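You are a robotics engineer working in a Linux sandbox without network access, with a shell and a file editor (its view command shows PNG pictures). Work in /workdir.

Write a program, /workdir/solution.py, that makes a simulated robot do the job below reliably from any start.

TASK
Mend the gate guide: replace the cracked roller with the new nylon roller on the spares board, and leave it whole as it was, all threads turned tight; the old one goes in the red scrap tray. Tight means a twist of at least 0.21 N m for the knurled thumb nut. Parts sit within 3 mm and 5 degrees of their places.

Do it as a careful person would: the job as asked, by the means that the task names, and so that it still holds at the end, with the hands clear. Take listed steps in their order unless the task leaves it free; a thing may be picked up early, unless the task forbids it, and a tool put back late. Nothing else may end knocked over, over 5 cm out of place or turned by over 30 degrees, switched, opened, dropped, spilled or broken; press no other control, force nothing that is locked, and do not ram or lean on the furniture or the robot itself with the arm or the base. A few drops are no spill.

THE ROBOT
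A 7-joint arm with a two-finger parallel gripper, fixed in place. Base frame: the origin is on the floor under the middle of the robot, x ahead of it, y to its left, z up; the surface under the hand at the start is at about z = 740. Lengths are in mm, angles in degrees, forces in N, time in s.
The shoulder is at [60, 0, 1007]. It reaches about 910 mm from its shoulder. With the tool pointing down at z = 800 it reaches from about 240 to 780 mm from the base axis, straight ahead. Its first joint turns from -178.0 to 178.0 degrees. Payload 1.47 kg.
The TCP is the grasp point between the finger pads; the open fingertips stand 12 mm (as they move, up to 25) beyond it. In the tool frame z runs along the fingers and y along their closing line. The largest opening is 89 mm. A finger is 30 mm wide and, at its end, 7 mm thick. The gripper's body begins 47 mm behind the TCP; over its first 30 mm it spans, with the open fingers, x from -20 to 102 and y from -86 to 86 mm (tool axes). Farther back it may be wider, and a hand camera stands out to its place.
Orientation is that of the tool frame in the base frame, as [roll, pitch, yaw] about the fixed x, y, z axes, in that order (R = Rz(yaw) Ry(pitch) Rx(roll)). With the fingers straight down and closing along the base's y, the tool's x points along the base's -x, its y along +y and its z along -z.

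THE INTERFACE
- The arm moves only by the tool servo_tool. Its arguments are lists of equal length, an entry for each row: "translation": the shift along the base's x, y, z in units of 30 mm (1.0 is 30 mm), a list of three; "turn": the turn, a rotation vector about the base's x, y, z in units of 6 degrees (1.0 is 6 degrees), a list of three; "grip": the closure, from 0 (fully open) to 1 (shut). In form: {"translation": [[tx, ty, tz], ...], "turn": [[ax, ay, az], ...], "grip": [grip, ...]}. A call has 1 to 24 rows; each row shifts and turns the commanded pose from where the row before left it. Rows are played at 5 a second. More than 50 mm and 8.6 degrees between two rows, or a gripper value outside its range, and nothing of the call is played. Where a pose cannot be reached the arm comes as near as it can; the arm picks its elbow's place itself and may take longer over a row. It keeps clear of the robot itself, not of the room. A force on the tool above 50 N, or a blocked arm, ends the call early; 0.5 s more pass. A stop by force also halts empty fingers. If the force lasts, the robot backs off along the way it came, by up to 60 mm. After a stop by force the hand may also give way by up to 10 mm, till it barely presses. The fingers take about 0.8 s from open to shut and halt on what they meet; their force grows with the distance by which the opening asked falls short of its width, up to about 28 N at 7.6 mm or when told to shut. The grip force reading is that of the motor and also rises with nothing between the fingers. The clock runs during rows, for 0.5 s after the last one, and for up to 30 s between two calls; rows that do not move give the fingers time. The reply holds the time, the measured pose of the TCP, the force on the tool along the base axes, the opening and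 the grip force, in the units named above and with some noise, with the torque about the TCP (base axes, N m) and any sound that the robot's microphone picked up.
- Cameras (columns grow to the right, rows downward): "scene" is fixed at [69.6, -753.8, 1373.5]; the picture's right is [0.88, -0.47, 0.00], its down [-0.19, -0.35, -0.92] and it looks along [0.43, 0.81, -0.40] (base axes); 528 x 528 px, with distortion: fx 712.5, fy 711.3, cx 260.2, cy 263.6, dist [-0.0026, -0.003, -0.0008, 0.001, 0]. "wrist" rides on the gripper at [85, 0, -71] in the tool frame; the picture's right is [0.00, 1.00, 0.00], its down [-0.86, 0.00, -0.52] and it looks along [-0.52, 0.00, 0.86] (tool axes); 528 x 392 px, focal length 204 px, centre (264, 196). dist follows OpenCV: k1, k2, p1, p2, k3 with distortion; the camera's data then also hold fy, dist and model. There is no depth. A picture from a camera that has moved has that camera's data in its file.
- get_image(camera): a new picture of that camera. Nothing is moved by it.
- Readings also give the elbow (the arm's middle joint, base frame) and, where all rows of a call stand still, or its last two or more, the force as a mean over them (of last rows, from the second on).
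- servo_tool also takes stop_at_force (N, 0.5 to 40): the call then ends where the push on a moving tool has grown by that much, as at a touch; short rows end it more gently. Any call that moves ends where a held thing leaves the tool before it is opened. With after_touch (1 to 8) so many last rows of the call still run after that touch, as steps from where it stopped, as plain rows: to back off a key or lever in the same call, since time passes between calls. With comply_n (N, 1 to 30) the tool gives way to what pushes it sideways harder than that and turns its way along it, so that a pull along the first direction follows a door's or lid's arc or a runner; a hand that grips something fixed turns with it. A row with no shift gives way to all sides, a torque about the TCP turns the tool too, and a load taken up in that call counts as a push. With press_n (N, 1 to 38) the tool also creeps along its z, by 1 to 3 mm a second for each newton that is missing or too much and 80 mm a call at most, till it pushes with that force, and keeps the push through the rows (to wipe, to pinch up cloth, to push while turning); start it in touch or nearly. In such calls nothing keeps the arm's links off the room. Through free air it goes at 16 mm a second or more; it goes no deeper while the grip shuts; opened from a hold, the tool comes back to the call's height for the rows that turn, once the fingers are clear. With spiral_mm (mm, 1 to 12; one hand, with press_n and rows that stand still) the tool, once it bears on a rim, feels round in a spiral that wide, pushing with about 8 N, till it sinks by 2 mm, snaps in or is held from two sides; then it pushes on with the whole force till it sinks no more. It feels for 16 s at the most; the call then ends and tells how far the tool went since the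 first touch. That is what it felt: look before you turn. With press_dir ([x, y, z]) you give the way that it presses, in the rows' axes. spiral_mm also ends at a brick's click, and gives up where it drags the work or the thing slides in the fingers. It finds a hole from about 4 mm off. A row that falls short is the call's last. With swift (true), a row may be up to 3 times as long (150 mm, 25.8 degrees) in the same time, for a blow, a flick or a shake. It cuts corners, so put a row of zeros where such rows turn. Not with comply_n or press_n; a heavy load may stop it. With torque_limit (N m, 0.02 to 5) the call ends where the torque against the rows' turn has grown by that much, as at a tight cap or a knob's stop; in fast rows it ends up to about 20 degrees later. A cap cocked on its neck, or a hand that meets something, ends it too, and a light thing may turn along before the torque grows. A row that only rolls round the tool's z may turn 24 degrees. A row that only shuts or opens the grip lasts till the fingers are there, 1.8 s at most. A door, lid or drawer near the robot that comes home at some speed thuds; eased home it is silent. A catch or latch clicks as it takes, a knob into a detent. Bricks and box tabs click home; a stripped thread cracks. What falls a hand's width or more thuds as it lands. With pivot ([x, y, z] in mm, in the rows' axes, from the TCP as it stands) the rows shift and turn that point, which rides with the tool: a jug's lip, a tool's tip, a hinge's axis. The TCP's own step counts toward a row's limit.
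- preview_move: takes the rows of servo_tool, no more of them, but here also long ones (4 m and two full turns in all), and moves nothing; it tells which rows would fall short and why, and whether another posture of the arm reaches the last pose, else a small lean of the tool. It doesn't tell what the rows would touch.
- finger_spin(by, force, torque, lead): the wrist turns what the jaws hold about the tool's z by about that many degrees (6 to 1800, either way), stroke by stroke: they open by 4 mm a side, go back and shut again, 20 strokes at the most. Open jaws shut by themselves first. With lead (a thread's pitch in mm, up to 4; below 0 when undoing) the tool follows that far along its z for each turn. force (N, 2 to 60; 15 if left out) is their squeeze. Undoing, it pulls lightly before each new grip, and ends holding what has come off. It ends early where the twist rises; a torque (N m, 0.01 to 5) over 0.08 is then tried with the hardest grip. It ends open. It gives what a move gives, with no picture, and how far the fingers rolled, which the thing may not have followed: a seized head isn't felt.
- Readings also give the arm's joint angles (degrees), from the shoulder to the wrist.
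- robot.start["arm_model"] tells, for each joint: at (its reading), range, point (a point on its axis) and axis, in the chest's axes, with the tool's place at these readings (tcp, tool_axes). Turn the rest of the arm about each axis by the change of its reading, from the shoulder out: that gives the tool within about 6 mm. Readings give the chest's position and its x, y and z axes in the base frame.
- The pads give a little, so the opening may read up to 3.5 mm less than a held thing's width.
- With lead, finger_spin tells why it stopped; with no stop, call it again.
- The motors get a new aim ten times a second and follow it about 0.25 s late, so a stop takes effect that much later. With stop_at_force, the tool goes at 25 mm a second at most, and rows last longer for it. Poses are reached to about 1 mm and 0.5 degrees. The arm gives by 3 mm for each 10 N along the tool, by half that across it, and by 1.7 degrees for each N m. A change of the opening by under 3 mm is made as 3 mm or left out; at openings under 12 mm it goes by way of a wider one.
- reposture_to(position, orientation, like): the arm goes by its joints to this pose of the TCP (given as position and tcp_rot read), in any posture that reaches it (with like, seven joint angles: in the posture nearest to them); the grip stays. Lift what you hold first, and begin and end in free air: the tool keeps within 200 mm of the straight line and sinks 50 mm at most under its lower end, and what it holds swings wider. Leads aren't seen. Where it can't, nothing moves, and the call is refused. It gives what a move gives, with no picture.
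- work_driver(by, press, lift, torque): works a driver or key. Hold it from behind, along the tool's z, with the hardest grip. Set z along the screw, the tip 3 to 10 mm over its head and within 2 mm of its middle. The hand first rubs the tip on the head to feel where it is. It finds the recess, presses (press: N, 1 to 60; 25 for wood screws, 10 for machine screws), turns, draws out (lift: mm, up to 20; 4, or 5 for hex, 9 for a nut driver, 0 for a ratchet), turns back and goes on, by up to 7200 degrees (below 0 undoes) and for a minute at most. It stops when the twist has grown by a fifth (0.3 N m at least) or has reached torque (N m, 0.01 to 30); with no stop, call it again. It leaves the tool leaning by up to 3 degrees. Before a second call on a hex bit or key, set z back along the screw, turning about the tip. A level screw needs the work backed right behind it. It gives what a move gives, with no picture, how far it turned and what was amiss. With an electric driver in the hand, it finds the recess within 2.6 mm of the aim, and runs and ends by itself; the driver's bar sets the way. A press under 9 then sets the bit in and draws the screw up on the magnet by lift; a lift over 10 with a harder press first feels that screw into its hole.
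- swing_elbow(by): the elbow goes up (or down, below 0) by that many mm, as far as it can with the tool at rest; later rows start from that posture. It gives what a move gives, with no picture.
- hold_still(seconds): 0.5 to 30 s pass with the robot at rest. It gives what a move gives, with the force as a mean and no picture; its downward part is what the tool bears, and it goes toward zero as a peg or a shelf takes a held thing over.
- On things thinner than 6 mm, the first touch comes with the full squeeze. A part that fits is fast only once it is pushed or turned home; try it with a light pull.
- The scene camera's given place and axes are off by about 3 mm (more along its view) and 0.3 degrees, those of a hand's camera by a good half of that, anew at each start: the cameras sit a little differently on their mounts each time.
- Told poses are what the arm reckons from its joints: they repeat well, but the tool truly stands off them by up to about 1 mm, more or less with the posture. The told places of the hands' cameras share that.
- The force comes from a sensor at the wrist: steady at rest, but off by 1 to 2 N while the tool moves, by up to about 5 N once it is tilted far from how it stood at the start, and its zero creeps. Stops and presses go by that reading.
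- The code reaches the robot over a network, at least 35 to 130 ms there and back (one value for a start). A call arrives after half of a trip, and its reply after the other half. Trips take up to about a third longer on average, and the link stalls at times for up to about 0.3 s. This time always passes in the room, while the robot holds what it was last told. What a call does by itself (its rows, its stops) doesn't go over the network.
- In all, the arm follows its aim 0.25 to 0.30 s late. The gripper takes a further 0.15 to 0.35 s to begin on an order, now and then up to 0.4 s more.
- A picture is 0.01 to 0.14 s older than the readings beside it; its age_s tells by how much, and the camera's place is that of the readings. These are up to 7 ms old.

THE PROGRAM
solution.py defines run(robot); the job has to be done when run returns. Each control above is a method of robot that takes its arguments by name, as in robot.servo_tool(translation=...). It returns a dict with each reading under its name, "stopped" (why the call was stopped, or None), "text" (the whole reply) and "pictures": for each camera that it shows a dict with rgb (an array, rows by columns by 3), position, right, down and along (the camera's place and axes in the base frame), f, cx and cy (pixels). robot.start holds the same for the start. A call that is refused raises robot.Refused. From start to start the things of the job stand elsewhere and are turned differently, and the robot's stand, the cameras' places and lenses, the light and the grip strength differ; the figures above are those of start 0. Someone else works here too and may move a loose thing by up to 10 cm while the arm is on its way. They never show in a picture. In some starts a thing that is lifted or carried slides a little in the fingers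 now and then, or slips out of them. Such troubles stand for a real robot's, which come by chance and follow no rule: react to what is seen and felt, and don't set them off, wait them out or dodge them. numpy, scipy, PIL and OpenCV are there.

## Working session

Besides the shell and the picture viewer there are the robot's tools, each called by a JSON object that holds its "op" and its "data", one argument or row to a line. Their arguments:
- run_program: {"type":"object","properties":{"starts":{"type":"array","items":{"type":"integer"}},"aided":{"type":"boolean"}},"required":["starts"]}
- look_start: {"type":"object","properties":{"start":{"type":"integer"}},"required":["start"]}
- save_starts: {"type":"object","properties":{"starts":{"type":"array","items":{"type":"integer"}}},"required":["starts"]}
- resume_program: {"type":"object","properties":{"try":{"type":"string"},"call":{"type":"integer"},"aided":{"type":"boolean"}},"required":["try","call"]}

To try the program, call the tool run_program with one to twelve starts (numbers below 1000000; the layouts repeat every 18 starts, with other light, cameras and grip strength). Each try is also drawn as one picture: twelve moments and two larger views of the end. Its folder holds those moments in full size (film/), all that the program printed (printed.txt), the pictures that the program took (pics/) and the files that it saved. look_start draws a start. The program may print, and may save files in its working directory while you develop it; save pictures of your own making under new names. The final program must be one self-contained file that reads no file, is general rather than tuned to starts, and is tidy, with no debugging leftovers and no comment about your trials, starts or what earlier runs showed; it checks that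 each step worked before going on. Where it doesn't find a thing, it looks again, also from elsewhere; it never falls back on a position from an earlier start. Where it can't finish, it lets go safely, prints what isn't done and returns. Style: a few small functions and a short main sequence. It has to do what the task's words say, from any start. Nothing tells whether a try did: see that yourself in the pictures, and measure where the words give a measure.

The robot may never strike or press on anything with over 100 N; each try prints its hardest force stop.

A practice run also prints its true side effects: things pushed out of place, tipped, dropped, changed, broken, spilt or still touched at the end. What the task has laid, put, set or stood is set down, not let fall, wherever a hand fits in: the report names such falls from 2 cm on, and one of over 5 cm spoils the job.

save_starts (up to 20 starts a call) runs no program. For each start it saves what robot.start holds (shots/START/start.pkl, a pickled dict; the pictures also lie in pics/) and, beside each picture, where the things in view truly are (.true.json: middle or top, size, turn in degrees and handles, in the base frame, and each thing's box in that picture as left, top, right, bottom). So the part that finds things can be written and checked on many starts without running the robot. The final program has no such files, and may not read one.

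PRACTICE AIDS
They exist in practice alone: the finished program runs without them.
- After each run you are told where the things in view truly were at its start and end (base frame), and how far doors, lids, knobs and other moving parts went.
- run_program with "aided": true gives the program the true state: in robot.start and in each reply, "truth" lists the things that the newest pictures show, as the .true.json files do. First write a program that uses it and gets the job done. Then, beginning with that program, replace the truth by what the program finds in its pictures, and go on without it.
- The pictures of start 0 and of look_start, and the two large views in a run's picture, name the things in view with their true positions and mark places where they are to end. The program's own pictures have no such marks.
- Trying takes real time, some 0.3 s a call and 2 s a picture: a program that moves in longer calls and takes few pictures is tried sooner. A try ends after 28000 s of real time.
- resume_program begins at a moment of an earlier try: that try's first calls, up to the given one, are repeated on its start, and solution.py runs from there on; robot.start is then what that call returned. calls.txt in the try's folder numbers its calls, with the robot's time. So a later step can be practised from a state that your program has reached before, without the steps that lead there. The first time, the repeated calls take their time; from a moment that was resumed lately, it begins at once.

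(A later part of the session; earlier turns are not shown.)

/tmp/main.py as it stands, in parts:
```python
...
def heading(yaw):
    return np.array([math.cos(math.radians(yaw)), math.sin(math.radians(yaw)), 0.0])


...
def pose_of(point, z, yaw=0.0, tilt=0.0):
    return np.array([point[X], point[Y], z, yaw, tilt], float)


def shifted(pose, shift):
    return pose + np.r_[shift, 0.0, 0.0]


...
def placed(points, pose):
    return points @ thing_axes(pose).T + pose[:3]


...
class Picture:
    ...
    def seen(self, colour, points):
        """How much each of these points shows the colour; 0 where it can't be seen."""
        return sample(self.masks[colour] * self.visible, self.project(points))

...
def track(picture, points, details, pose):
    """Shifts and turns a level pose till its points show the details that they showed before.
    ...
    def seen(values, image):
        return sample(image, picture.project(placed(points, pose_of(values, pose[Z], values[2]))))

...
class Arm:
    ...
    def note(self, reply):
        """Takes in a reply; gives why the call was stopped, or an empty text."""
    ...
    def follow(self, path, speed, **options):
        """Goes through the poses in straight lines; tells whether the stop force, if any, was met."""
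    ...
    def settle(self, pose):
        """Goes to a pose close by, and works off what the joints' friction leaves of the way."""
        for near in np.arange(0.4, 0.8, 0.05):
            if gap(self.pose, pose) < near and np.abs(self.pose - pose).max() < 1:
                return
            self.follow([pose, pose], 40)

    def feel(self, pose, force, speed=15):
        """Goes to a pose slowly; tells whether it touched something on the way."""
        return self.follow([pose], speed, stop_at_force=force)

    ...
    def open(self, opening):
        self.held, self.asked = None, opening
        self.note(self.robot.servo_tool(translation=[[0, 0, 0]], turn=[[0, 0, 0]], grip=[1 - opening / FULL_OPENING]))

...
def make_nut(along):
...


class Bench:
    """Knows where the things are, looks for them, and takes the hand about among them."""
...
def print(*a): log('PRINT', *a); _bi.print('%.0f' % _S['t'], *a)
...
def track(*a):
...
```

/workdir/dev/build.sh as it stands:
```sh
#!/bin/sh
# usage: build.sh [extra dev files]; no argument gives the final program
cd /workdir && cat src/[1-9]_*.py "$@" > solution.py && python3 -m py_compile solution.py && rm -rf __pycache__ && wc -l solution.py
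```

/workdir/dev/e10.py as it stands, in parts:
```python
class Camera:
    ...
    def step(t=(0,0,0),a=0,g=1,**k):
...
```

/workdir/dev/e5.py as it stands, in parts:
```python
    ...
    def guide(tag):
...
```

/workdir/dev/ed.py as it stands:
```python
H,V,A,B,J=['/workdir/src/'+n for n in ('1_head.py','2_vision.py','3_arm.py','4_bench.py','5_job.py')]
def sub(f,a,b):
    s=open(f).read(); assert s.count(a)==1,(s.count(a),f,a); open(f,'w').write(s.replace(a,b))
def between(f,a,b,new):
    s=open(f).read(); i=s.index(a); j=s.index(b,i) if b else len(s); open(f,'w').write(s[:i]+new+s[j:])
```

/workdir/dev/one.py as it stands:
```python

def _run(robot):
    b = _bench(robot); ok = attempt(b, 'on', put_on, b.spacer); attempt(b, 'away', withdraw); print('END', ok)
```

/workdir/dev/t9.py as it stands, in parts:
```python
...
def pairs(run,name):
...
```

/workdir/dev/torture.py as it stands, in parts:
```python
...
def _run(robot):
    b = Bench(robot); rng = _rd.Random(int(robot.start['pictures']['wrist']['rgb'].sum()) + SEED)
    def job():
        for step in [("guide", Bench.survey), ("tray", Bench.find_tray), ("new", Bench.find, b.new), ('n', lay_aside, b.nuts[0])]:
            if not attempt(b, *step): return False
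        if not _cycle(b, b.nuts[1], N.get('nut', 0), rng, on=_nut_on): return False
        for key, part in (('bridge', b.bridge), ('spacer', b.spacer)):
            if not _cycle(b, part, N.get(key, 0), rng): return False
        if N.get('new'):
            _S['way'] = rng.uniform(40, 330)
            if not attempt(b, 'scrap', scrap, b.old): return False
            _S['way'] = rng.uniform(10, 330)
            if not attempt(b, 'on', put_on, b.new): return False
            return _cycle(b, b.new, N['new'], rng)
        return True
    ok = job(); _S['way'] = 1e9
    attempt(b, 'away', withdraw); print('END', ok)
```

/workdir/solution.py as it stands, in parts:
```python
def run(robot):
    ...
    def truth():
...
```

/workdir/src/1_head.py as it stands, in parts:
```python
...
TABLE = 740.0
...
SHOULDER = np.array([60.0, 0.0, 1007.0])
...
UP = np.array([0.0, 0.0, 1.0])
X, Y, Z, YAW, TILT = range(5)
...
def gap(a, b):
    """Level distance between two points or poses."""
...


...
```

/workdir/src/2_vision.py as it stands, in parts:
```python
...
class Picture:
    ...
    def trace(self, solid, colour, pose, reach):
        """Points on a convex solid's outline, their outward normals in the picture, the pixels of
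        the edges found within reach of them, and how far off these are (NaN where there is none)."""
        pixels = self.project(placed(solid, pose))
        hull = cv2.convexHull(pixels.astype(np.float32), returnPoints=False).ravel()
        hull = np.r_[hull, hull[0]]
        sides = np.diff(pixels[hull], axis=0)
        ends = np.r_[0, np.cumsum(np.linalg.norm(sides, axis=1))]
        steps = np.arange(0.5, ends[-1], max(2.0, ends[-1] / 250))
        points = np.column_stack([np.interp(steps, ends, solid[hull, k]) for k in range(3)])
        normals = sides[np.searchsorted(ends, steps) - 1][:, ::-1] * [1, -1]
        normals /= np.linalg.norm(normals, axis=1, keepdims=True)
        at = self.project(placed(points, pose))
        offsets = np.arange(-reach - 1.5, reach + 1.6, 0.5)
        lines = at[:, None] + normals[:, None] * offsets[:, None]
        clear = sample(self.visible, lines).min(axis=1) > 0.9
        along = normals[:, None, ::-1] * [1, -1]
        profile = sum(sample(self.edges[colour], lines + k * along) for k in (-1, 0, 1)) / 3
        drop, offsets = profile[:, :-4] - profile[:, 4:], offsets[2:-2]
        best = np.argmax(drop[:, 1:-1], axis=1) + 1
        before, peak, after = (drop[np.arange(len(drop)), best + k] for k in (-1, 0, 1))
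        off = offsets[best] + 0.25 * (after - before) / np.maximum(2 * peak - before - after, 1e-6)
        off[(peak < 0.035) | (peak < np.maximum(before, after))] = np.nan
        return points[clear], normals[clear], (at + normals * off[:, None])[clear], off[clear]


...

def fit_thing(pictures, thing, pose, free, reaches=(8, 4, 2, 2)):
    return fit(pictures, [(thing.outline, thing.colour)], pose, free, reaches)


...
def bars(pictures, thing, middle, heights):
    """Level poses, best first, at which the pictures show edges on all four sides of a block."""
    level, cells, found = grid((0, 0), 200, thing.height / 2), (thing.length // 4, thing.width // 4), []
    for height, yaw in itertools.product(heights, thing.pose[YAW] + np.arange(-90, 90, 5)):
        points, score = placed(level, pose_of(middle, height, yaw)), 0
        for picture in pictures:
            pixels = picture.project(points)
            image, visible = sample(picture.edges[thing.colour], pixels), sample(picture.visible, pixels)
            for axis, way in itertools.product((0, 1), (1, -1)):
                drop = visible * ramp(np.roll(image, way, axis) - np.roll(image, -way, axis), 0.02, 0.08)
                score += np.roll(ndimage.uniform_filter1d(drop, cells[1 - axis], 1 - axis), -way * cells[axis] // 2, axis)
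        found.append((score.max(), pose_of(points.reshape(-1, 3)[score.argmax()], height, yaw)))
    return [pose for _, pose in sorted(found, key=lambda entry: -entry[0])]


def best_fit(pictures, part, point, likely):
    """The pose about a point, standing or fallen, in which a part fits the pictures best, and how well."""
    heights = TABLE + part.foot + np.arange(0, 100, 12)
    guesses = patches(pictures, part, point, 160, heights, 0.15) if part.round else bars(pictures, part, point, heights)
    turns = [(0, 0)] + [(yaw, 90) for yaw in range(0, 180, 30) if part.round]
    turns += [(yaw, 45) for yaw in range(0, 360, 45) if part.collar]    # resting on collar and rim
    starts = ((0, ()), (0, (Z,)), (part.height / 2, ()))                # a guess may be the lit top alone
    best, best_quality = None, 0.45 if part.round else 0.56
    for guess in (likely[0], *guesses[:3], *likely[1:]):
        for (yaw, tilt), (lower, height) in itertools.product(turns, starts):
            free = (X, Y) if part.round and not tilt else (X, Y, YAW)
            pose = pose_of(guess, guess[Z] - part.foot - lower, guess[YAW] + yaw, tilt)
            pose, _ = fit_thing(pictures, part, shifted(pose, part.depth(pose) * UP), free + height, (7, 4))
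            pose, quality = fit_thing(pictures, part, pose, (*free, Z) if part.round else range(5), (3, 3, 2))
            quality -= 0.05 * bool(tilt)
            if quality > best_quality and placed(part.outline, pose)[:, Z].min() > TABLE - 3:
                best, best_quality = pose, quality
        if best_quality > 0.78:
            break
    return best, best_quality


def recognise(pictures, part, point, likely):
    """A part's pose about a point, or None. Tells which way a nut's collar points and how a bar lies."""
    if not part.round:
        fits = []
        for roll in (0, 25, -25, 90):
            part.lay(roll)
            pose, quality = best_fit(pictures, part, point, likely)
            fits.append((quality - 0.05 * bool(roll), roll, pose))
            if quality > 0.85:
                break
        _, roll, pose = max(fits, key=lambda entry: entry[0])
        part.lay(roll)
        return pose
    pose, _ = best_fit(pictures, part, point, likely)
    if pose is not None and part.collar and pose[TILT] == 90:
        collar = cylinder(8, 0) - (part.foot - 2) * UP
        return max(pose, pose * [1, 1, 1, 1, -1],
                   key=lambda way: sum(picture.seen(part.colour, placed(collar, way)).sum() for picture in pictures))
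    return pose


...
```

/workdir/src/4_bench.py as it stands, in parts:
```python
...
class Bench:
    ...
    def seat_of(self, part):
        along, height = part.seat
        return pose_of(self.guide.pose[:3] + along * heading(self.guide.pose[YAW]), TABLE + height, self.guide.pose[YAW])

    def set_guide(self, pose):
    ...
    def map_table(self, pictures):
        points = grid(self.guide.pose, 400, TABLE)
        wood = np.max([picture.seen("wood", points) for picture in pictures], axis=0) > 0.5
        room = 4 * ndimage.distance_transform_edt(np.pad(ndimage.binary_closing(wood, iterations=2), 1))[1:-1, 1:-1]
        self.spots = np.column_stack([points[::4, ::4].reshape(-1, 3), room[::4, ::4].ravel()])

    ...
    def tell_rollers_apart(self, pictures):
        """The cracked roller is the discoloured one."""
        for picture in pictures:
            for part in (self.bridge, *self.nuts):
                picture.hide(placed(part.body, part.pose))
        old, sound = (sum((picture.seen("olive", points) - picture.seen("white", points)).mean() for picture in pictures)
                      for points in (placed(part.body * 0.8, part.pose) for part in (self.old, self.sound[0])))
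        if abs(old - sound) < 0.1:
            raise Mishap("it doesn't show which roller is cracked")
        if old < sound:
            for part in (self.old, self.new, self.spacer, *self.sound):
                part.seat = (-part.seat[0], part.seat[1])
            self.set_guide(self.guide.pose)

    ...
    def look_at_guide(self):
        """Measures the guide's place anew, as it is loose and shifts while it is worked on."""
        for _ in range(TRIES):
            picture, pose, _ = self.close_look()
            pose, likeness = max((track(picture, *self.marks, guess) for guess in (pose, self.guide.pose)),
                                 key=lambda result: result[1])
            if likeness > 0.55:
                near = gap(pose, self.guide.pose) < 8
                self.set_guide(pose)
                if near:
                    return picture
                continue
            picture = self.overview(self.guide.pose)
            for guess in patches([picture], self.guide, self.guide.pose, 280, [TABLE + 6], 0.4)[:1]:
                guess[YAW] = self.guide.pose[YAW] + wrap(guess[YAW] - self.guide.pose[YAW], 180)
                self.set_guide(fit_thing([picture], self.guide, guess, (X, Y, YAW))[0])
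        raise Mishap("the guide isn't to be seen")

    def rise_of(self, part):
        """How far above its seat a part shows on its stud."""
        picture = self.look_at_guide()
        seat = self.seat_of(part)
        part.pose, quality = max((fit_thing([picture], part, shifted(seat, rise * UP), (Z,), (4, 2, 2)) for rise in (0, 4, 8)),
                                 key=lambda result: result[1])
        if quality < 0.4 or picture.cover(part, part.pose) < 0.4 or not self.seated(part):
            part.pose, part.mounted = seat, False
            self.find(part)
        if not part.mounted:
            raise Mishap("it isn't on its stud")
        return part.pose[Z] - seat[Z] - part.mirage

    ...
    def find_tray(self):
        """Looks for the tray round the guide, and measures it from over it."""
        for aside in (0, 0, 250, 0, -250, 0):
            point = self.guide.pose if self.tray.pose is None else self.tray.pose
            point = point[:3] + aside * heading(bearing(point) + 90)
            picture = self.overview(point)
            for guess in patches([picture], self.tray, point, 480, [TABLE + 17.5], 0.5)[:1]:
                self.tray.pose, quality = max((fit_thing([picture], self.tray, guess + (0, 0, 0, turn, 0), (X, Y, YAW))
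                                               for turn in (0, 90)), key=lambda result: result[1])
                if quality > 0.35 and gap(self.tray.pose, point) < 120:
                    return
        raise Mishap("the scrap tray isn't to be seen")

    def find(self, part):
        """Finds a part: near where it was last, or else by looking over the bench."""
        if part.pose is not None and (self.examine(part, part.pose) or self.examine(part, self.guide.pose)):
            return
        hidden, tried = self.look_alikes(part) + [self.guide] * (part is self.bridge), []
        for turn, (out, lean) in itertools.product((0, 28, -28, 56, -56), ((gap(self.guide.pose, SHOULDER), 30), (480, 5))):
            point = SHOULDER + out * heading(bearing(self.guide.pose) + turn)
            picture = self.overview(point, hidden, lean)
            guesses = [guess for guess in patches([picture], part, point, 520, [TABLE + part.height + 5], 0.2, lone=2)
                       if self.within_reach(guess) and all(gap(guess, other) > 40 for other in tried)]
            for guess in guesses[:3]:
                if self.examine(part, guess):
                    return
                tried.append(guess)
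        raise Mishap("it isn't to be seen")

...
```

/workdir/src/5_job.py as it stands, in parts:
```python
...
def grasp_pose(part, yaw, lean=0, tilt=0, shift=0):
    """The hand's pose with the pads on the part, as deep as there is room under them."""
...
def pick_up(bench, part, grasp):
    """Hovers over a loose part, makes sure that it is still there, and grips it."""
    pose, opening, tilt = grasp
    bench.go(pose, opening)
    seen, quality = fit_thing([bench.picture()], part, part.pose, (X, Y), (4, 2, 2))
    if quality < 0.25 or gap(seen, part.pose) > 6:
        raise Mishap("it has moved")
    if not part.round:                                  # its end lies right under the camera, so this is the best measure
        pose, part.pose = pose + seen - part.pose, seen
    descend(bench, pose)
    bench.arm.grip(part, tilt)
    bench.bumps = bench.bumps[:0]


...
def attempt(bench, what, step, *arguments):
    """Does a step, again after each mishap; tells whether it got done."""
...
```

```bash
cd /workdir && cat > /tmp/e.py <<'E'
exec(open('/workdir/dev/ed.py').read())
sub(V,'''                score += np.roll(ndimage.uniform_filter1d(drop, cells[1 - axis], 1 - axis), -way * cells[axis] // 2, axis)
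''','''                side = ndimage.uniform_filter1d(drop, cells[1 - axis], 1 - axis)
                score += np.roll(side, -way * cells[axis] // 2, axis)
''')
sub(B,'''        along, height = part.seat
        return pose_of(self.guide.pose[:3] + along * heading(self.guide.pose[YAW]), TABLE + height, self.guide.pose[YAW])
''','''        (along, height), guide = part.seat, self.guide.pose
        return pose_of(guide[:3] + along * heading(guide[YAW]), TABLE + height, guide[YAW])
''')
sub(B,'''        room = 4 * ndimage.distance_transform_edt(np.pad(ndimage.binary_closing(wood, iterations=2), 1))[1:-1, 1:-1]
''','''        wood = np.pad(ndimage.binary_closing(wood, iterations=2), 1)
        room = 4 * ndimage.distance_transform_edt(wood)[1:-1, 1:-1]
''')
sub(B,'''        old, sound = (sum((picture.seen("olive", points) - picture.seen("white", points)).mean() for picture in pictures)
                      for points in (placed(part.body * 0.8, part.pose) for part in (self.old, self.sound[0])))
''','''        rollers = [placed(part.body * 0.8, part.pose) for part in (self.old, self.sound[0])]
        old, sound = (sum((picture.seen("olive", points) - picture.seen("white", points)).mean()
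                          for picture in pictures) for points in rollers)
''')
sub(B,'''        part.pose, quality = max((fit_thing([picture], part, shifted(seat, rise * UP), (Z,), (4, 2, 2)) for rise in (0, 4, 8)),
                                 key=lambda result: result[1])
''','''        part.pose, quality = best(fit_thing([picture], part, shifted(seat, rise * UP), (Z,), (4, 2, 2))
                                  for rise in (0, 4, 8))
''')
sub(B,'''            pose, likeness = max((track(picture, *self.marks, guess) for guess in (pose, self.guide.pose)),
                                 key=lambda result: result[1])
''','''            pose, likeness = best(track(picture, *self.marks, guess) for guess in (pose, self.guide.pose))
''')
sub(B,'''                self.tray.pose, quality = max((fit_thing([picture], self.tray, guess + (0, 0, 0, turn, 0), (X, Y, YAW))
                                               for turn in (0, 90)), key=lambda result: result[1])
''','''                self.tray.pose, quality = best(fit_thing([picture], self.tray, guess + (0, 0, 0, turn, 0), (X, Y, YAW))
                                               for turn in (0, 90))
''')
sub(B,'''        for turn, (out, lean) in itertools.product((0, 28, -28, 56, -56), ((gap(self.guide.pose, SHOULDER), 30), (480, 5))):
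''','''        ranges = ((gap(self.guide.pose, SHOULDER), 30), (480, 5))
        for turn, (out, lean) in itertools.product((0, 28, -28, 56, -56), ranges):
''')
sub(J,'''    if not part.round:                                  # its end lies right under the camera, so this is the best measure
''','''    if not part.round:                                  # its end lies right under the camera and shows best
''')
s=open(V).read()
i=s.index('def best_fit'); j=s.index('def recognise')
s=s[:i]+s[i:j].replace('best, best_quality','found, best_quality')+s[j:]
s=s.replace('''        best = np.argmax(drop[:, 1:-1], axis=1) + 1
        before, peak, after = (drop[np.arange(len(drop)), best + k] for k in (-1, 0, 1))
        off = offsets[best] + 0.25''','''        steepest = np.argmax(drop[:, 1:-1], axis=1) + 1
        before, peak, after = (drop[np.arange(len(drop)), steepest + k] for k in (-1, 0, 1))
        off = offsets[steepest] + 0.25''')
s=s.replace('''def fit_thing(''','''def best(results):
    """The best of some (pose, quality) pairs."""
    return max(results, key=lambda result: result[1])


def fit_thing(''')
open(V,'w').write(s)
E
python3 /tmp/e.py; awk 'length>120 {print FILENAME": "FNR": "$0}' src/*.py; grep -n "\bbest\b" src/*.py; python3 -m pyflakes --version
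```

```text
src/5_job.py: 336:     steps += [(f"put on the {part.name}", put_on, part) for part in (bench.new, bench.spacer, bench.bridge, *bench.nuts)]
src/2_vision.py:158:def best(results):
src/2_vision.py:159:    """The best of some (pose, quality) pairs."""
src/2_vision.py:181:    """Poses, best first, at which all the pictures show a patch of the thing's colour and size.
src/2_vision.py:202:    """Level poses, best first, at which the pictures show edges on all four sides of a block."""
src/2_vision.py:218:    """The pose about a point, standing or fallen, in which a part fits the pictures best, and how well."""
src/4_bench.py:183:            pose, likeness = best(track(picture, *self.marks, guess) for guess in (pose, self.guide.pose))
src/4_bench.py:200:        part.pose, quality = best(fit_thing([picture], part, shifted(seat, rise * UP), (Z,), (4, 2, 2))
src/4_bench.py:221:                self.tray.pose, quality = best(fit_thing([picture], self.tray, guess + (0, 0, 0, turn, 0), (X, Y, YAW))
src/5_job.py:16:    """The best clear grasp (pose, opening, the part's tilt along the hand's heading), or None. For a
src/5_job.py:112:    if not part.round:                                  # its end lies right under the camera and shows best
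python3.13: No module named pyflakes
```

```bash
cd /workdir && sed -n 216,240p src/2_vision.py; cat > /tmp/e.py <<'E'
exec(open('/workdir/dev/ed.py').read())
between(J,'def run(robot):',None,'''def run(robot):
    bench = Bench(robot)
    off, on = (*bench.nuts, bench.bridge, bench.spacer), (bench.new, bench.spacer, bench.bridge, *bench.nuts)
    steps = [("find the guide", Bench.survey),
             ("find the scrap tray", Bench.find_tray),
             ("find the new roller", Bench.find, bench.new),
             *((f"take off the {part.name}", lay_aside, part) for part in off),
             ("put the cracked roller in the scrap tray", scrap, bench.old),
             *((f"put on the {part.name}", put_on, part) for part in on)]
    while steps and attempt(bench, *steps[0]):
        steps.pop(0)
    attempt(bench, "take the hand away", Bench.withdraw)
    print("Not done: " + "; ".join(step[0] for step in steps) if steps else "The gate guide is mended.")
''')
E
python3 /tmp/e.py; dev/build.sh; python3 - <<'E'
import ast,builtins
src=open('/workdir/solution.py').read(); t=ast.parse(src)
names={n.id for n in ast.walk(t) if isinstance(n,ast.Name) and isinstance(n.ctx,ast.Load)}
stored={n.id for n in ast.walk(t) if isinstance(n,ast.Name) and isinstance(n.ctx,ast.Store)}|{n.name for n in ast.walk(t) if isinstance(n,(ast.FunctionDef,ast.ClassDef))}|{a.arg for n in ast.walk(t) if isinstance(n,ast.arguments) for a in n.args+([n.vararg] if n.vararg else [])+([n.kwarg] if n.kwarg else [])}
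print('undefined',names-stored-set(dir(builtins)))
attrs={n.attr for n in ast.walk(t) if isinstance(n,ast.Attribute) and isinstance(n.ctx,ast.Load)}
print('unused',stored-names-attrs)
E
sed -i 's/withdraw)/Bench.withdraw)/' dev/one.py dev/torture.py dev/drop.py; grep -n withdraw dev/*.py
```

```text
def best_fit(pictures, part, point, likely):
    """The pose about a point, standing or fallen, in which a part fits the pictures best, and how well."""
    heights = TABLE + part.foot + np.arange(0, 100, 12)
    guesses = patches(pictures, part, point, 160, heights, 0.15) if part.round else bars(pictures, part, point, heights)
    turns = [(0, 0)] + [(yaw, 90) for yaw in range(0, 180, 30) if part.round]
    turns += [(yaw, 45) for yaw in range(0, 360, 45) if part.collar]    # resting on collar and rim
    starts = ((0, ()), (0, (Z,)), (part.height / 2, ()))                # a guess may be the lit top alone
    found, best_quality = None, 0.45 if part.round else 0.56
    for guess in (likely[0], *guesses[:3], *likely[1:]):
        for (yaw, tilt), (lower, height) in itertools.product(turns, starts):
            free = (X, Y) if part.round and not tilt else (X, Y, YAW)
            pose = pose_of(guess, guess[Z] - part.foot - lower, guess[YAW] + yaw, tilt)
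            pose, _ = fit_thing(pictures, part, shifted(pose, part.depth(pose) * UP), free + height, (7, 4))
            pose, quality = fit_thing(pictures, part, pose, (*free, Z) if part.round else range(5), (3, 3, 2))
            quality -= 0.05 * bool(tilt)
            if quality > best_quality and placed(part.outline, pose)[:, Z].min() > TABLE - 3:
                found, best_quality = pose, quality
        if best_quality > 0.78:
            break
    return found, best_quality


def recognise(pictures, part, point, likely):
    """A part's pose about a point, or None. Tells which way a nut's collar points and how a bar lies."""
1215 solution.py
undefined {'cv2', 'itertools', 'Rotation', 'mishap', 'math', 'np', 'ndimage', 'least_squares'}
unused {'_', 'run', '__init__'}
dev/e8.py:13:    print(out,file=f,flush=True); arm.open(48); print('open',mz(),file=f); withdraw(b); print('after',truth(),file=f,flush=True)
dev/e8.py:17:        print(tq,rep['text'],file=f); withdraw(b); print('after',truth(),file=f,flush=True)
dev/one.py:3:    b = _bench(robot); ok = attempt(b, 'on', put_on, b.spacer); attempt(b, 'away', Bench.withdraw); print('END', ok)
dev/tight.py:15:    withdraw(b)
dev/torture.py:49:    attempt(b, 'away', Bench.withdraw); print('END', ok)
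```

{"op": "run_program", "data": {
  "starts": [200,201,202,203,204,205,206,207,208,209,210,211],
  "aided": false
}}

```text
start 200: the program ran to its end; ended at 1592 s after 530 calls; force stops 0; side effects: none; picture: runs/038_start200/film.png
truly, at the start (base frame, mm): gate guide base middle [506.0, 410.0, 789.0], turned -87.0 degrees; nylon roller middle [503.0, 455.0, 786.0], turned -87.0 degrees; roller spacer middle [503.0, 455.0, 812.0], turned -87.0 degrees; nylon roller middle [611.0, 574.0, 760.0], turned -171.0 degrees; roller spacer middle [508.0, 365.0, 812.0], turned -87.0 degrees; guide bridge middle [506.0, 410.0, 823.0], turned -87.0 degrees; knurled thumb nut middle [503.0, 455.0, 835.0], turned -87.0 degrees; knurled thumb nut middle [508.0, 365.0, 835.0], turned -87.0 degrees; cracked roller middle [508.0, 365.0, 786.0], turned -87.0 degrees; guide scrap top [592.0, 160.0, 744.0], turned -78.0 degrees; red scrap tray middle [592.0, 160.0, 757.0], turned -78.0 degrees
truly, at the end (base frame, mm): gate guide base middle [506.0, 410.0, 789.0], turned -87.0 degrees; nylon roller middle [503.0, 455.0, 786.0], turned -87.0 degrees; roller spacer middle [503.0, 455.0, 812.0], turned -87.0 degrees; nylon roller middle [508.0, 366.0, 786.0], turned 169.0 degrees; roller spacer middle [509.0, 365.0, 812.0], turned -98.0 degrees; guide bridge middle [506.0, 410.0, 823.0], turned -87.0 degrees; knurled thumb nut middle [503.0, 455.0, 835.0], turned 145.0 degrees; knurled thumb nut middle [508.0, 365.0, 835.0], turned 150.0 degrees; cracked roller middle [594.0, 161.0, 764.0], turned -86.0 degrees; guide scrap top [592.0, 160.0, 744.0], turned -78.0 degrees; red scrap tray middle [592.0, 160.0, 757.0], turned -78.0 degrees
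take off the spacer: the fingers don't hold it
take off the spacer: the fingers don't hold it
put on the bridge: the fingers don't hold it
The gate guide is mended.

start 201: the program ran to its end; ended at 1226 s after 363 calls; force stops 0; side effects: none; picture: runs/038_start201/film.png
truly, at the start (base frame, mm): gate guide base middle [548.0, 259.0, 789.0], turned -109.0 degrees; nylon roller middle [562.0, 302.0, 786.0], turned -109.0 degrees; roller spacer middle [562.0, 302.0, 812.0], turned -109.0 degrees; nylon roller middle [540.0, 460.0, 775.0], turned 0.0 degrees; roller spacer middle [533.0, 217.0, 812.0], turned -109.0 degrees; guide bridge middle [548.0, 259.0, 823.0], turned -109.0 degrees; knurled thumb nut middle [562.0, 302.0, 835.0], turned -109.0 degrees; knurled thumb nut middle [533.0, 217.0, 835.0], turned -109.0 degrees; cracked roller middle [533.0, 217.0, 786.0], turned -109.0 degrees; guide scrap top [623.0, -27.0, 744.0], turned -63.0 degrees; red scrap tray middle [623.0, -27.0, 757.0], turned -63.0 degrees
truly, at the end (base frame, mm): gate guide base middle [546.0, 259.0, 789.0], turned -109.0 degrees; nylon roller middle [561.0, 302.0, 786.0], turned -109.0 degrees; roller spacer middle [561.0, 302.0, 812.0], turned -109.0 degrees; nylon roller middle [531.0, 216.0, 786.0], turned 0.0 degrees; roller spacer middle [531.0, 216.0, 812.0], turned -110.0 degrees; guide bridge middle [546.0, 258.0, 823.0], turned -109.0 degrees; knurled thumb nut middle [561.0, 302.0, 835.0], turned 159.0 degrees; knurled thumb nut middle [531.0, 217.0, 835.0], turned -50.0 degrees; cracked roller middle [624.0, -25.0, 764.0], turned -109.0 degrees; guide scrap top [623.0, -27.0, 744.0], turned -63.0 degrees; red scrap tray middle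 [623.0, -27.0, 757.0], turned -63.0 degrees
The gate guide is mended.

start 202: the program ran to its end; ended at 1349 s after 422 calls; force stops 0; side effects: none; picture: runs/038_start202/film.png
truly, at the start (base frame, mm): gate guide base middle [534.0, 249.0, 789.0], turned -106.0 degrees; nylon roller middle [547.0, 293.0, 786.0], turned -106.0 degrees; roller spacer middle [547.0, 293.0, 812.0], turned -106.0 degrees; nylon roller middle [518.0, 543.0, 775.0], turned 48.0 degrees; roller spacer middle [522.0, 206.0, 812.0], turned -106.0 degrees; guide bridge middle [534.0, 249.0, 823.0], turned -106.0 degrees; knurled thumb nut middle [547.0, 293.0, 835.0], turned -106.0 degrees; knurled thumb nut middle [522.0, 206.0, 835.0], turned -106.0 degrees; cracked roller middle [522.0, 206.0, 786.0], turned -106.0 degrees; guide scrap top [576.0, -35.0, 744.0], turned -71.0 degrees; red scrap tray middle [576.0, -35.0, 757.0], turned -71.0 degrees
truly, at the end (base frame, mm): gate guide base middle [534.0, 249.0, 789.0], turned -105.0 degrees; nylon roller middle [546.0, 292.0, 786.0], turned -105.0 degrees; roller spacer middle [546.0, 292.0, 812.0], turned -106.0 degrees; nylon roller middle [522.0, 205.0, 786.0], turned 56.0 degrees; roller spacer middle [523.0, 205.0, 812.0], turned -106.0 degrees; guide bridge middle [535.0, 249.0, 823.0], turned -105.0 degrees; knurled thumb nut middle [546.0, 292.0, 835.0], turned -82.0 degrees; knurled thumb nut middle [522.0, 205.0, 835.0], turned 154.0 degrees; cracked roller middle [578.0, -35.0, 764.0], turned -105.0 degrees; guide scrap top [576.0, -35.0, 744.0], turned -71.0 degrees; red scrap tray middle [576.0, -35.0, 757.0], turned -71.0 degrees
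take off the bridge: the fingers don't hold it
The gate guide is mended.

start 203: the program ran to its end; ended at 1315 s after 391 calls; force stops 0; side effects: none; picture: runs/038_start203/film.png
truly, at the start (base frame, mm): gate guide base middle [190.0, -486.0, 789.0], turned -116.0 degrees; nylon roller middle [210.0, -446.0, 786.0], turned -116.0 degrees; roller spacer middle [210.0, -446.0, 812.0], turned -116.0 degrees; nylon roller middle [330.0, -583.0, 760.0], turned -148.0 degrees; roller spacer middle [170.0, -526.0, 812.0], turned -116.0 degrees; guide bridge middle [190.0, -486.0, 823.0], turned -116.0 degrees; knurled thumb nut middle [210.0, -446.0, 835.0], turned -116.0 degrees; knurled thumb nut middle [170.0, -526.0, 835.0], turned -116.0 degrees; cracked roller middle [170.0, -526.0, 786.0], turned -116.0 degrees; guide scrap top [-14.0, -527.0, 744.0], turned 171.0 degrees; red scrap tray middle [-14.0, -527.0, 757.0], turned 171.0 degrees
truly, at the end (base frame, mm): gate guide base middle [191.0, -490.0, 789.0], turned -116.0 degrees; nylon roller middle [211.0, -450.0, 786.0], turned -116.0 degrees; roller spacer middle [211.0, -450.0, 812.0], turned -116.0 degrees; nylon roller middle [171.0, -530.0, 786.0], turned -148.0 degrees; roller spacer middle [171.0, -530.0, 812.0], turned -124.0 degrees; guide bridge middle [191.0, -491.0, 823.0], turned -116.0 degrees; knurled thumb nut middle [211.0, -450.0, 835.0], turned 163.0 degrees; knurled thumb nut middle [171.0, -530.0, 835.0], turned -50.0 degrees; cracked roller middle [-11.0, -530.0, 764.0], turned -116.0 degrees; guide scrap top [-14.0, -527.0, 744.0], turned 171.0 degrees; red scrap tray middle [-14.0, -527.0, 757.0], turned 171.0 degrees; leaflet middle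 [248.0, -750.0, 873.0], turned -180.0 degrees
The gate guide is mended.

start 204: the program ran to its end; ended at 1504 s after 509 calls; force stops 0; side effects: none; picture: runs/038_start204/film.png
truly, at the start (base frame, mm): gate guide base middle [595.0, 207.0, 789.0], turned -126.0 degrees; nylon roller middle [621.0, 244.0, 786.0], turned -126.0 degrees; roller spacer middle [621.0, 244.0, 812.0], turned -126.0 degrees; nylon roller middle [574.0, 523.0, 775.0], turned 46.0 degrees; roller spacer middle [568.0, 171.0, 812.0], turned -126.0 degrees; guide bridge middle [595.0, 207.0, 823.0], turned -126.0 degrees; knurled thumb nut middle [621.0, 244.0, 835.0], turned -126.0 degrees; knurled thumb nut middle [568.0, 171.0, 835.0], turned -126.0 degrees; cracked roller middle [568.0, 171.0, 786.0], turned -126.0 degrees; guide scrap top [613.0, -14.0, 744.0], turned -76.0 degrees; red scrap tray middle [613.0, -14.0, 757.0], turned -76.0 degrees
truly, at the end (base frame, mm): gate guide base middle [594.0, 207.0, 789.0], turned -126.0 degrees; nylon roller middle [621.0, 243.0, 786.0], turned -126.0 degrees; roller spacer middle [621.0, 243.0, 812.0], turned -126.0 degrees; nylon roller middle [568.0, 170.0, 786.0], turned 61.0 degrees; roller spacer middle [568.0, 170.0, 812.0], turned -136.0 degrees; guide bridge middle [594.0, 206.0, 823.0], turned -126.0 degrees; knurled thumb nut middle [621.0, 243.0, 835.0], turned 161.0 degrees; knurled thumb nut middle [567.0, 170.0, 835.0], turned -122.0 degrees; cracked roller middle [614.0, -14.0, 764.0], turned -127.0 degrees; guide scrap top [613.0, -14.0, 744.0], turned -76.0 degrees; red scrap tray middle [613.0, -14.0, 757.0], turned -76.0 degrees
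take off the thumb nut: the fingers don't hold it
take off the thumb nut: the fingers don't hold it
take off the spacer: the fingers don't hold it
put on the new roller: the fingers don't hold it
The gate guide is mended.

start 205: the program ran to its end; ended at 1494 s after 526 calls; force stops 0; side effects: none; picture: runs/038_start205/film.png
truly, at the start (base frame, mm): gate guide base middle [498.0, 334.0, 789.0], turned -76.0 degrees; nylon roller middle [487.0, 378.0, 786.0], turned -76.0 degrees; roller spacer middle [487.0, 378.0, 812.0], turned -76.0 degrees; nylon roller middle [539.0, 507.0, 775.0], turned 167.0 degrees; roller spacer middle [508.0, 291.0, 812.0], turned -76.0 degrees; guide bridge middle [498.0, 334.0, 823.0], turned -76.0 degrees; knurled thumb nut middle [487.0, 378.0, 835.0], turned -76.0 degrees; knurled thumb nut middle [508.0, 291.0, 835.0], turned -76.0 degrees; cracked roller middle [508.0, 291.0, 786.0], turned -76.0 degrees; guide scrap top [569.0, 10.0, 744.0], turned -97.0 degrees; red scrap tray middle [569.0, 10.0, 757.0], turned -97.0 degrees; leaflet middle [800.0, 310.0, 873.0], turned -90.0 degrees
truly, at the end (base frame, mm): gate guide base middle [499.0, 334.0, 789.0], turned -76.0 degrees; nylon roller middle [488.0, 378.0, 786.0], turned -76.0 degrees; roller spacer middle [488.0, 378.0, 812.0], turned -76.0 degrees; nylon roller middle [510.0, 291.0, 786.0], turned 167.0 degrees; roller spacer middle [509.0, 290.0, 812.0], turned -77.0 degrees; guide bridge middle [499.0, 334.0, 823.0], turned -76.0 degrees; knurled thumb nut middle [488.0, 378.0, 835.0], turned -23.0 degrees; knurled thumb nut middle [509.0, 290.0, 835.0], turned 72.0 degrees; cracked roller middle [570.0, 11.0, 764.0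], turned -76.0 degrees; guide scrap top [569.0, 10.0, 744.0], turned -97.0 degrees; red scrap tray middle [569.0, 10.0, 757.0], turned -97.0 degrees
take off the thumb nut: the fingers don't hold it
The gate guide is mended.

start 206: the program ran to its end; ended at 1420 s after 442 calls; force stops 0; side effects: none; picture: runs/038_start206/film.png
truly, at the start (base frame, mm): gate guide base middle [578.0, 247.0, 789.0], turned -74.0 degrees; nylon roller middle [565.0, 290.0, 786.0], turned -74.0 degrees; roller spacer middle [565.0, 290.0, 812.0], turned -74.0 degrees; nylon roller middle [602.0, 484.0, 775.0], turned 148.0 degrees; roller spacer middle [590.0, 203.0, 812.0], turned -74.0 degrees; guide bridge middle [578.0, 247.0, 823.0], turned -74.0 degrees; knurled thumb nut middle [565.0, 290.0, 835.0], turned -74.0 degrees; knurled thumb nut middle [590.0, 203.0, 835.0], turned -74.0 degrees; cracked roller middle [590.0, 203.0, 786.0], turned -74.0 degrees; guide scrap top [661.0, 28.0, 744.0], turned -91.0 degrees; spares board middle [617.0, 561.0, 747.0], turned -92.0 degrees
truly, at the end (base frame, mm): gate guide base middle [574.0, 246.0, 789.0], turned -74.0 degrees; nylon roller middle [562.0, 289.0, 786.0], turned -74.0 degrees; roller spacer middle [562.0, 289.0, 812.0], turned -74.0 degrees; nylon roller middle [586.0, 202.0, 786.0], turned 108.0 degrees; roller spacer middle [586.0, 202.0, 812.0], turned -75.0 degrees; guide bridge middle [574.0, 246.0, 823.0], turned -74.0 degrees; knurled thumb nut middle [562.0, 289.0, 835.0], turned 104.0 degrees; knurled thumb nut middle [587.0, 202.0, 835.0], turned 35.0 degrees; cracked roller middle [662.0, 29.0, 764.0], turned -74.0 degrees; guide scrap top [661.0, 28.0, 744.0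], turned -91.0 degrees; red scrap tray middle [661.0, 28.0, 757.0], turned -91.0 degrees
take off the thumb nut: the fingers don't hold it
The gate guide is mended.

start 207: the program ran to its end; ended at 1244 s after 364 calls; force stops 0; side effects: none; picture: runs/038_start207/film.png
truly, at the start (base frame, mm): gate guide base middle [584.0, 320.0, 789.0], turned -95.0 degrees; nylon roller middle [588.0, 365.0, 786.0], turned -95.0 degrees; roller spacer middle [588.0, 365.0, 812.0], turned -95.0 degrees; nylon roller middle [590.0, 668.0, 775.0], turned 22.0 degrees; roller spacer middle [580.0, 275.0, 812.0], turned -95.0 degrees; guide bridge middle [584.0, 320.0, 823.0], turned -95.0 degrees; knurled thumb nut middle [588.0, 365.0, 835.0], turned -95.0 degrees; knurled thumb nut middle [580.0, 275.0, 835.0], turned -95.0 degrees; cracked roller middle [580.0, 275.0, 786.0], turned -95.0 degrees; guide scrap top [659.0, 87.0, 744.0], turned -100.0 degrees; red scrap tray middle [659.0, 87.0, 757.0], turned -100.0 degrees
truly, at the end (base frame, mm): gate guide base middle [584.0, 320.0, 789.0], turned -95.0 degrees; nylon roller middle [589.0, 365.0, 786.0], turned -95.0 degrees; roller spacer middle [589.0, 365.0, 812.0], turned -95.0 degrees; nylon roller middle [581.0, 275.0, 786.0], turned 18.0 degrees; roller spacer middle [580.0, 275.0, 812.0], turned -97.0 degrees; guide bridge middle [585.0, 321.0, 823.0], turned -95.0 degrees; knurled thumb nut middle [589.0, 365.0, 835.0], turned 134.0 degrees; knurled thumb nut middle [580.0, 275.0, 835.0], turned -42.0 degrees; cracked roller middle [661.0, 88.0, 764.0], turned -95.0 degrees; guide scrap top [659.0, 87.0, 744.0], turned -100.0 degrees; red scrap tray middle [659.0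, 87.0, 757.0], turned -100.0 degrees
The gate guide is mended.

start 208: the program ran to its end; ended at 1297 s after 374 calls; force stops 0; side effects: none; picture: runs/038_start208/film.png
truly, at the start (base frame, mm): gate guide base middle [552.0, 301.0, 789.0], turned -96.0 degrees; nylon roller middle [556.0, 346.0, 786.0], turned -96.0 degrees; roller spacer middle [556.0, 346.0, 812.0], turned -96.0 degrees; nylon roller middle [576.0, 495.0, 760.0], turned -126.0 degrees; roller spacer middle [547.0, 256.0, 812.0], turned -96.0 degrees; guide bridge middle [552.0, 301.0, 823.0], turned -96.0 degrees; knurled thumb nut middle [556.0, 346.0, 835.0], turned -96.0 degrees; knurled thumb nut middle [547.0, 256.0, 835.0], turned -96.0 degrees; cracked roller middle [547.0, 256.0, 786.0], turned -96.0 degrees; guide scrap top [588.0, 83.0, 744.0], turned -110.0 degrees; red scrap tray middle [588.0, 83.0, 757.0], turned -110.0 degrees
truly, at the end (base frame, mm): gate guide base middle [552.0, 301.0, 789.0], turned -96.0 degrees; nylon roller middle [556.0, 346.0, 786.0], turned -96.0 degrees; roller spacer middle [556.0, 346.0, 812.0], turned -96.0 degrees; nylon roller middle [547.0, 256.0, 786.0], turned -112.0 degrees; roller spacer middle [547.0, 256.0, 812.0], turned -95.0 degrees; guide bridge middle [552.0, 300.0, 823.0], turned -96.0 degrees; knurled thumb nut middle [556.0, 346.0, 835.0], turned -101.0 degrees; knurled thumb nut middle [547.0, 256.0, 835.0], turned -37.0 degrees; cracked roller middle [589.0, 83.0, 764.0], turned -96.0 degrees; guide scrap top [588.0, 83.0, 744.0], turned -110.0 degrees; red scrap tray middle [588.0, 83.0, 757.0], turned -110.0 degrees
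The gate guide is mended.

start 209: the program ran to its end; ended at 1329 s after 442 calls; force stops 0; side effects: none; picture: runs/038_start209/film.png
truly, at the start (base frame, mm): gate guide base middle [667.0, 157.0, 789.0], turned -54.0 degrees; nylon roller middle [641.0, 193.0, 786.0], turned -54.0 degrees; roller spacer middle [641.0, 193.0, 812.0], turned -54.0 degrees; nylon roller middle [750.0, 433.0, 775.0], turned 1.0 degrees; roller spacer middle [694.0, 120.0, 812.0], turned -54.0 degrees; guide bridge middle [667.0, 157.0, 823.0], turned -54.0 degrees; knurled thumb nut middle [641.0, 193.0, 835.0], turned -54.0 degrees; knurled thumb nut middle [694.0, 120.0, 835.0], turned -54.0 degrees; cracked roller middle [694.0, 120.0, 786.0], turned -54.0 degrees; guide scrap top [691.0, -71.0, 744.0], turned -97.0 degrees
truly, at the end (base frame, mm): gate guide base middle [668.0, 158.0, 789.0], turned -54.0 degrees; nylon roller middle [642.0, 194.0, 786.0], turned -54.0 degrees; roller spacer middle [642.0, 194.0, 812.0], turned -54.0 degrees; nylon roller middle [695.0, 121.0, 786.0], turned -46.0 degrees; roller spacer middle [695.0, 122.0, 812.0], turned -54.0 degrees; guide bridge middle [668.0, 158.0, 823.0], turned -54.0 degrees; knurled thumb nut middle [642.0, 194.0, 835.0], turned 65.0 degrees; knurled thumb nut middle [694.0, 121.0, 835.0], turned -136.0 degrees; cracked roller middle [694.0, -71.0, 764.0], turned -54.0 degrees; guide scrap top [691.0, -71.0, 744.0], turned -97.0 degrees; red scrap tray middle [691.0, -71.0, 757.0], turned -97.0 degrees
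The gate guide is mended.

start 210: the program ran to its end; ended at 1271 s after 372 calls; force stops 0; side effects: none; picture: runs/038_start210/film.png
truly, at the start (base frame, mm): gate guide base middle [251.0, -466.0, 789.0], turned -175.0 degrees; nylon roller middle [296.0, -462.0, 786.0], turned -175.0 degrees; roller spacer middle [296.0, -462.0, 812.0], turned -175.0 degrees; nylon roller middle [254.0, -590.0, 760.0], turned 144.0 degrees; roller spacer middle [206.0, -469.0, 812.0], turned -175.0 degrees; guide bridge middle [251.0, -466.0, 823.0], turned -175.0 degrees; knurled thumb nut middle [296.0, -462.0, 835.0], turned -175.0 degrees; knurled thumb nut middle [206.0, -469.0, 835.0], turned -175.0 degrees; cracked roller middle [206.0, -469.0, 786.0], turned -175.0 degrees; guide scrap top [-8.0, -557.0, 744.0], turned -172.0 degrees; red scrap tray middle [-8.0, -557.0, 757.0], turned -172.0 degrees; leaflet middle [260.0, -750.0, 873.0], turned 180.0 degrees
truly, at the end (base frame, mm): gate guide base middle [249.0, -462.0, 789.0], turned -176.0 degrees; nylon roller middle [294.0, -459.0, 786.0], turned -176.0 degrees; roller spacer middle [294.0, -459.0, 812.0], turned -176.0 degrees; nylon roller middle [204.0, -465.0, 786.0], turned 144.0 degrees; roller spacer middle [204.0, -465.0, 812.0], turned -176.0 degrees; guide bridge middle [249.0, -461.0, 823.0], turned -176.0 degrees; knurled thumb nut middle [294.0, -459.0, 835.0], turned 5.0 degrees; knurled thumb nut middle [204.0, -465.0, 835.0], turned 31.0 degrees; cracked roller middle [-9.0, -557.0, 764.0], turned -174.0 degrees; guide scrap top [-8.0, -557.0, 744.0], turned -172.0 degrees; red scrap tray middle [-8.0, -557.0, 757.0], turned -172.0 degrees; leaflet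 middle [260.0, -750.0, 873.0], turned 180.0 degrees
The gate guide is mended.

start 211: the program ran to its end; ended at 1352 s after 427 calls; force stops 0; side effects: none; picture: runs/038_start211/film.png
truly, at the start (base frame, mm): gate guide base middle [542.0, 311.0, 789.0], turned -121.0 degrees; nylon roller middle [565.0, 349.0, 786.0], turned -121.0 degrees; roller spacer middle [565.0, 349.0, 812.0], turned -121.0 degrees; nylon roller middle [614.0, 530.0, 775.0], turned 27.0 degrees; roller spacer middle [519.0, 272.0, 812.0], turned -121.0 degrees; guide bridge middle [542.0, 311.0, 823.0], turned -121.0 degrees; knurled thumb nut middle [565.0, 349.0, 835.0], turned -121.0 degrees; knurled thumb nut middle [519.0, 272.0, 835.0], turned -121.0 degrees; cracked roller middle [519.0, 272.0, 786.0], turned -121.0 degrees; guide scrap top [595.0, 23.0, 744.0], turned -77.0 degrees
truly, at the end (base frame, mm): gate guide base middle [540.0, 310.0, 789.0], turned -121.0 degrees; nylon roller middle [563.0, 349.0, 786.0], turned -121.0 degrees; roller spacer middle [563.0, 349.0, 812.0], turned -121.0 degrees; nylon roller middle [517.0, 272.0, 786.0], turned 35.0 degrees; roller spacer middle [517.0, 271.0, 812.0], turned 166.0 degrees; guide bridge middle [540.0, 310.0, 823.0], turned -120.0 degrees; knurled thumb nut middle [563.0, 349.0, 835.0], turned -9.0 degrees; knurled thumb nut middle [517.0, 272.0, 835.0], turned 0.0 degrees; cracked roller middle [596.0, 24.0, 764.0], turned -121.0 degrees; guide scrap top [595.0, 23.0, 744.0], turned -77.0 degrees; red scrap tray middle [595.0, 23.0, 757.0], turned -77.0 degrees
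put on the spacer: the fingers don't hold it
The gate guide is mended.
```

```bash
cd /workdir; ls runs/038_start204 | head; grep -n "finger_spin" runs/038_start204/calls.txt | cut -c1-260; cat dev/tight.py
```

```text
calls.txt
film
film.png
pics
printed.txt
solution.py
52:52 152.1 s finger_spin
61:61 232.7 s finger_spin
73:73 285.4 s finger_spin
87:87 374.9 s finger_spin
96:96 454.8 s finger_spin
111:111 527.3 s finger_spin
452:452 1172.9 s finger_spin
464:464 1267.4 s finger_spin
465:465 1282.6 s finger_spin
492:492 1392.7 s finger_spin
502:502 1483.8 s finger_spin
503:503 1491.2 s finger_spin


# ======== development: tightness check ========
_run2 = run
def run(robot):
    _run2(robot); b = _S['bench']; r = b.arm.robot
    for nut in b.nuts:
        if not nut.mounted: continue
        b.look_at_guide(); log('PRINT before', _truth(nut)); reach_round(b, nut); b.arm.open(0); m0 = r.hold_still(seconds=1)['moment'][2]
        for i in range(12):
            rep = r.servo_tool(translation=[[0, 0, 0]] * 3, turn=[[0, 0, -0.4 / 6], [0, 0, 0], [0, 0, 0]], grip=[1] * 3); b.arm.note(rep)
            log('PRINT twist', rep['tcp_rot'][2], round(rep['moment'][2] - m0, 2))
            if abs(rep['moment'][2] - m0) > 0.25: break
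        b.arm.open(48); b.look_at_guide(); log('PRINT after', _truth(nut))
    withdraw(b)
```

View /workdir/runs/038_start204/film.png

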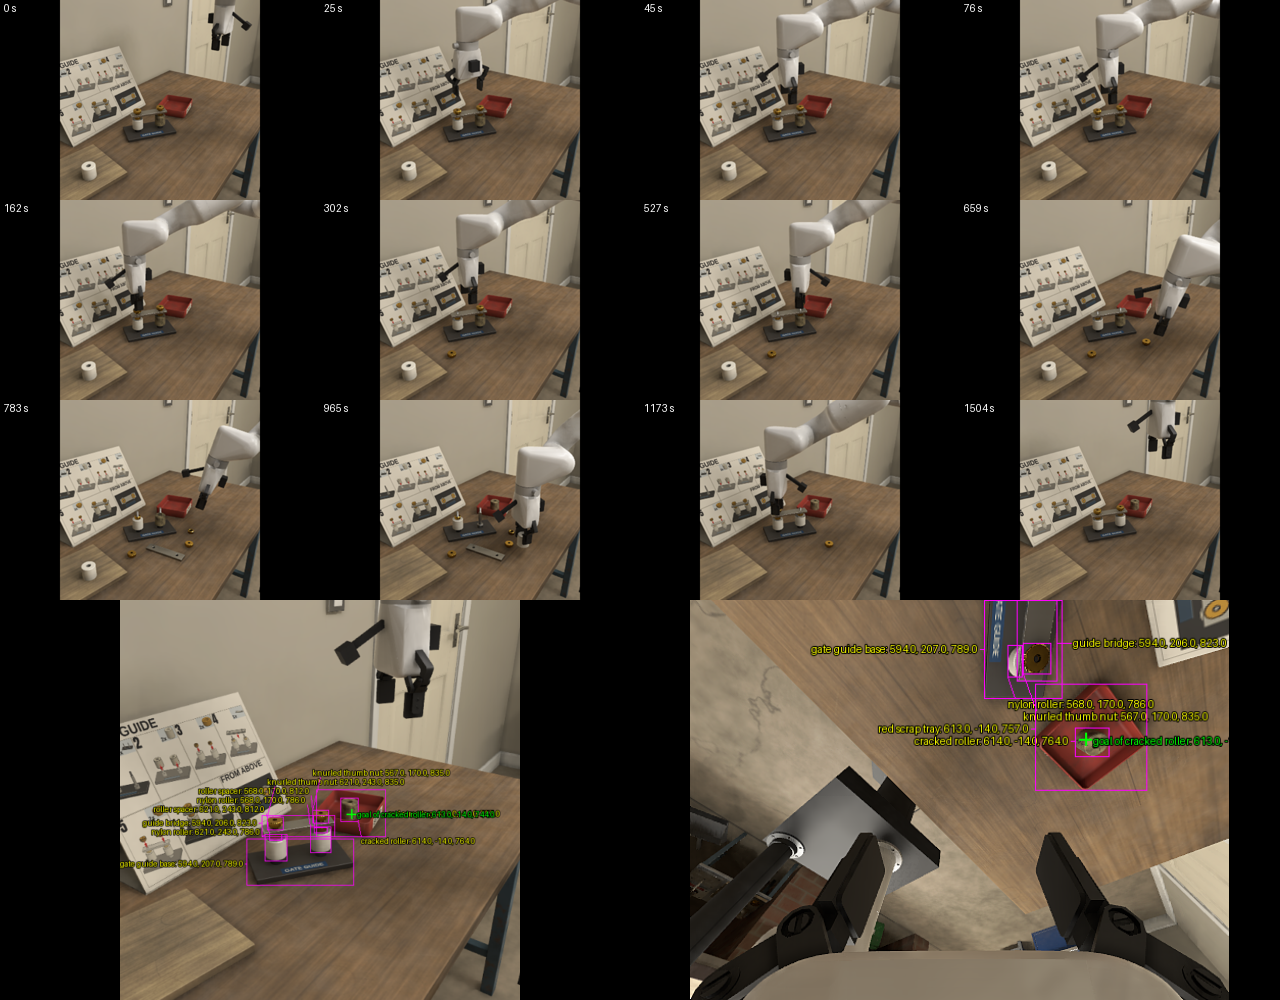

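```bash
cd /workdir && cp solution.py dev/final_v1.py && md5sum solution.py runs/038_start204/solution.py && cat > dev/twist.py <<'E'


def run(robot):
    arm = Arm(robot)
    def nuts():
        r = robot.get_image(camera='scene'); q = robot.get_image(camera='wrist')
        T = {tuple(t['centre']): t for t in r['truth'] + q['truth'] if 'thumb nut' in t['name']}
        return list(T.values())
    yaw = arm.pose[YAW]
    for t in nuts():
        nut = make_nut(45); nut.pose = pose_of(t['centre'], 838, yaw)
        pose = grasp_pose(nut, yaw); arm.asked = 48
        arm.follow([shifted(pose, 60 * UP)], 100); arm.settle(shifted(pose, 25 * UP)); arm.feel(pose, 5); arm.settle(pose)
        arm.open(0); m0 = robot.hold_still(seconds=1)['moment'][2]; out = []
        for i in range(14):
            rep = robot.servo_tool(translation=[[0, 0, 0]] * 3, turn=[[0, 0, -0.5 / 6], [0, 0, 0], [0, 0, 0]], grip=[1] * 3); arm.note(rep)
            out.append(round(rep['moment'][2] - m0, 2))
            if abs(out[-1]) > 0.26: break
        arm.open(48); arm.follow([shifted(pose, 60 * UP)], 100)
        after = min(nuts(), key=lambda u: gap(u['centre'], t['centre']))
        print('nut yaw', t['yaw'], '->', after['yaw'], 'twist on', out)
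        arm.settle(shifted(pose, 25 * UP)); arm.feel(pose, 5); arm.settle(pose)
        arm.open(0); m0 = robot.hold_still(seconds=1)['moment'][2]; out = []
        for i in range(12):
            rep = robot.servo_tool(translation=[[0, 0, 0]] * 3, turn=[[0, 0, 0.5 / 6], [0, 0, 0], [0, 0, 0]], grip=[1] * 3); arm.note(rep)
            out.append(round(rep['moment'][2] - m0, 2))
        arm.open(48); arm.follow([shifted(pose, 60 * UP)], 100)
        print('twist off', out, 'yaw', min(nuts(), key=lambda u: gap(u['centre'], t['centre']))['yaw'])
E
dev/build.sh dev/twist.py; for s in 201 207 210; do tail -1 runs/038_start$s/calls.txt; done
```

```text
3ef6b5f4a0f2928ed727ed3e2c55a47f  solution.py
3ef6b5f4a0f2928ed727ed3e2c55a47f  runs/038_start204/solution.py
1243 solution.py
363 1226.1 s servo_tool
364 1244.1 s servo_tool
372 1271.0 s servo_tool
```

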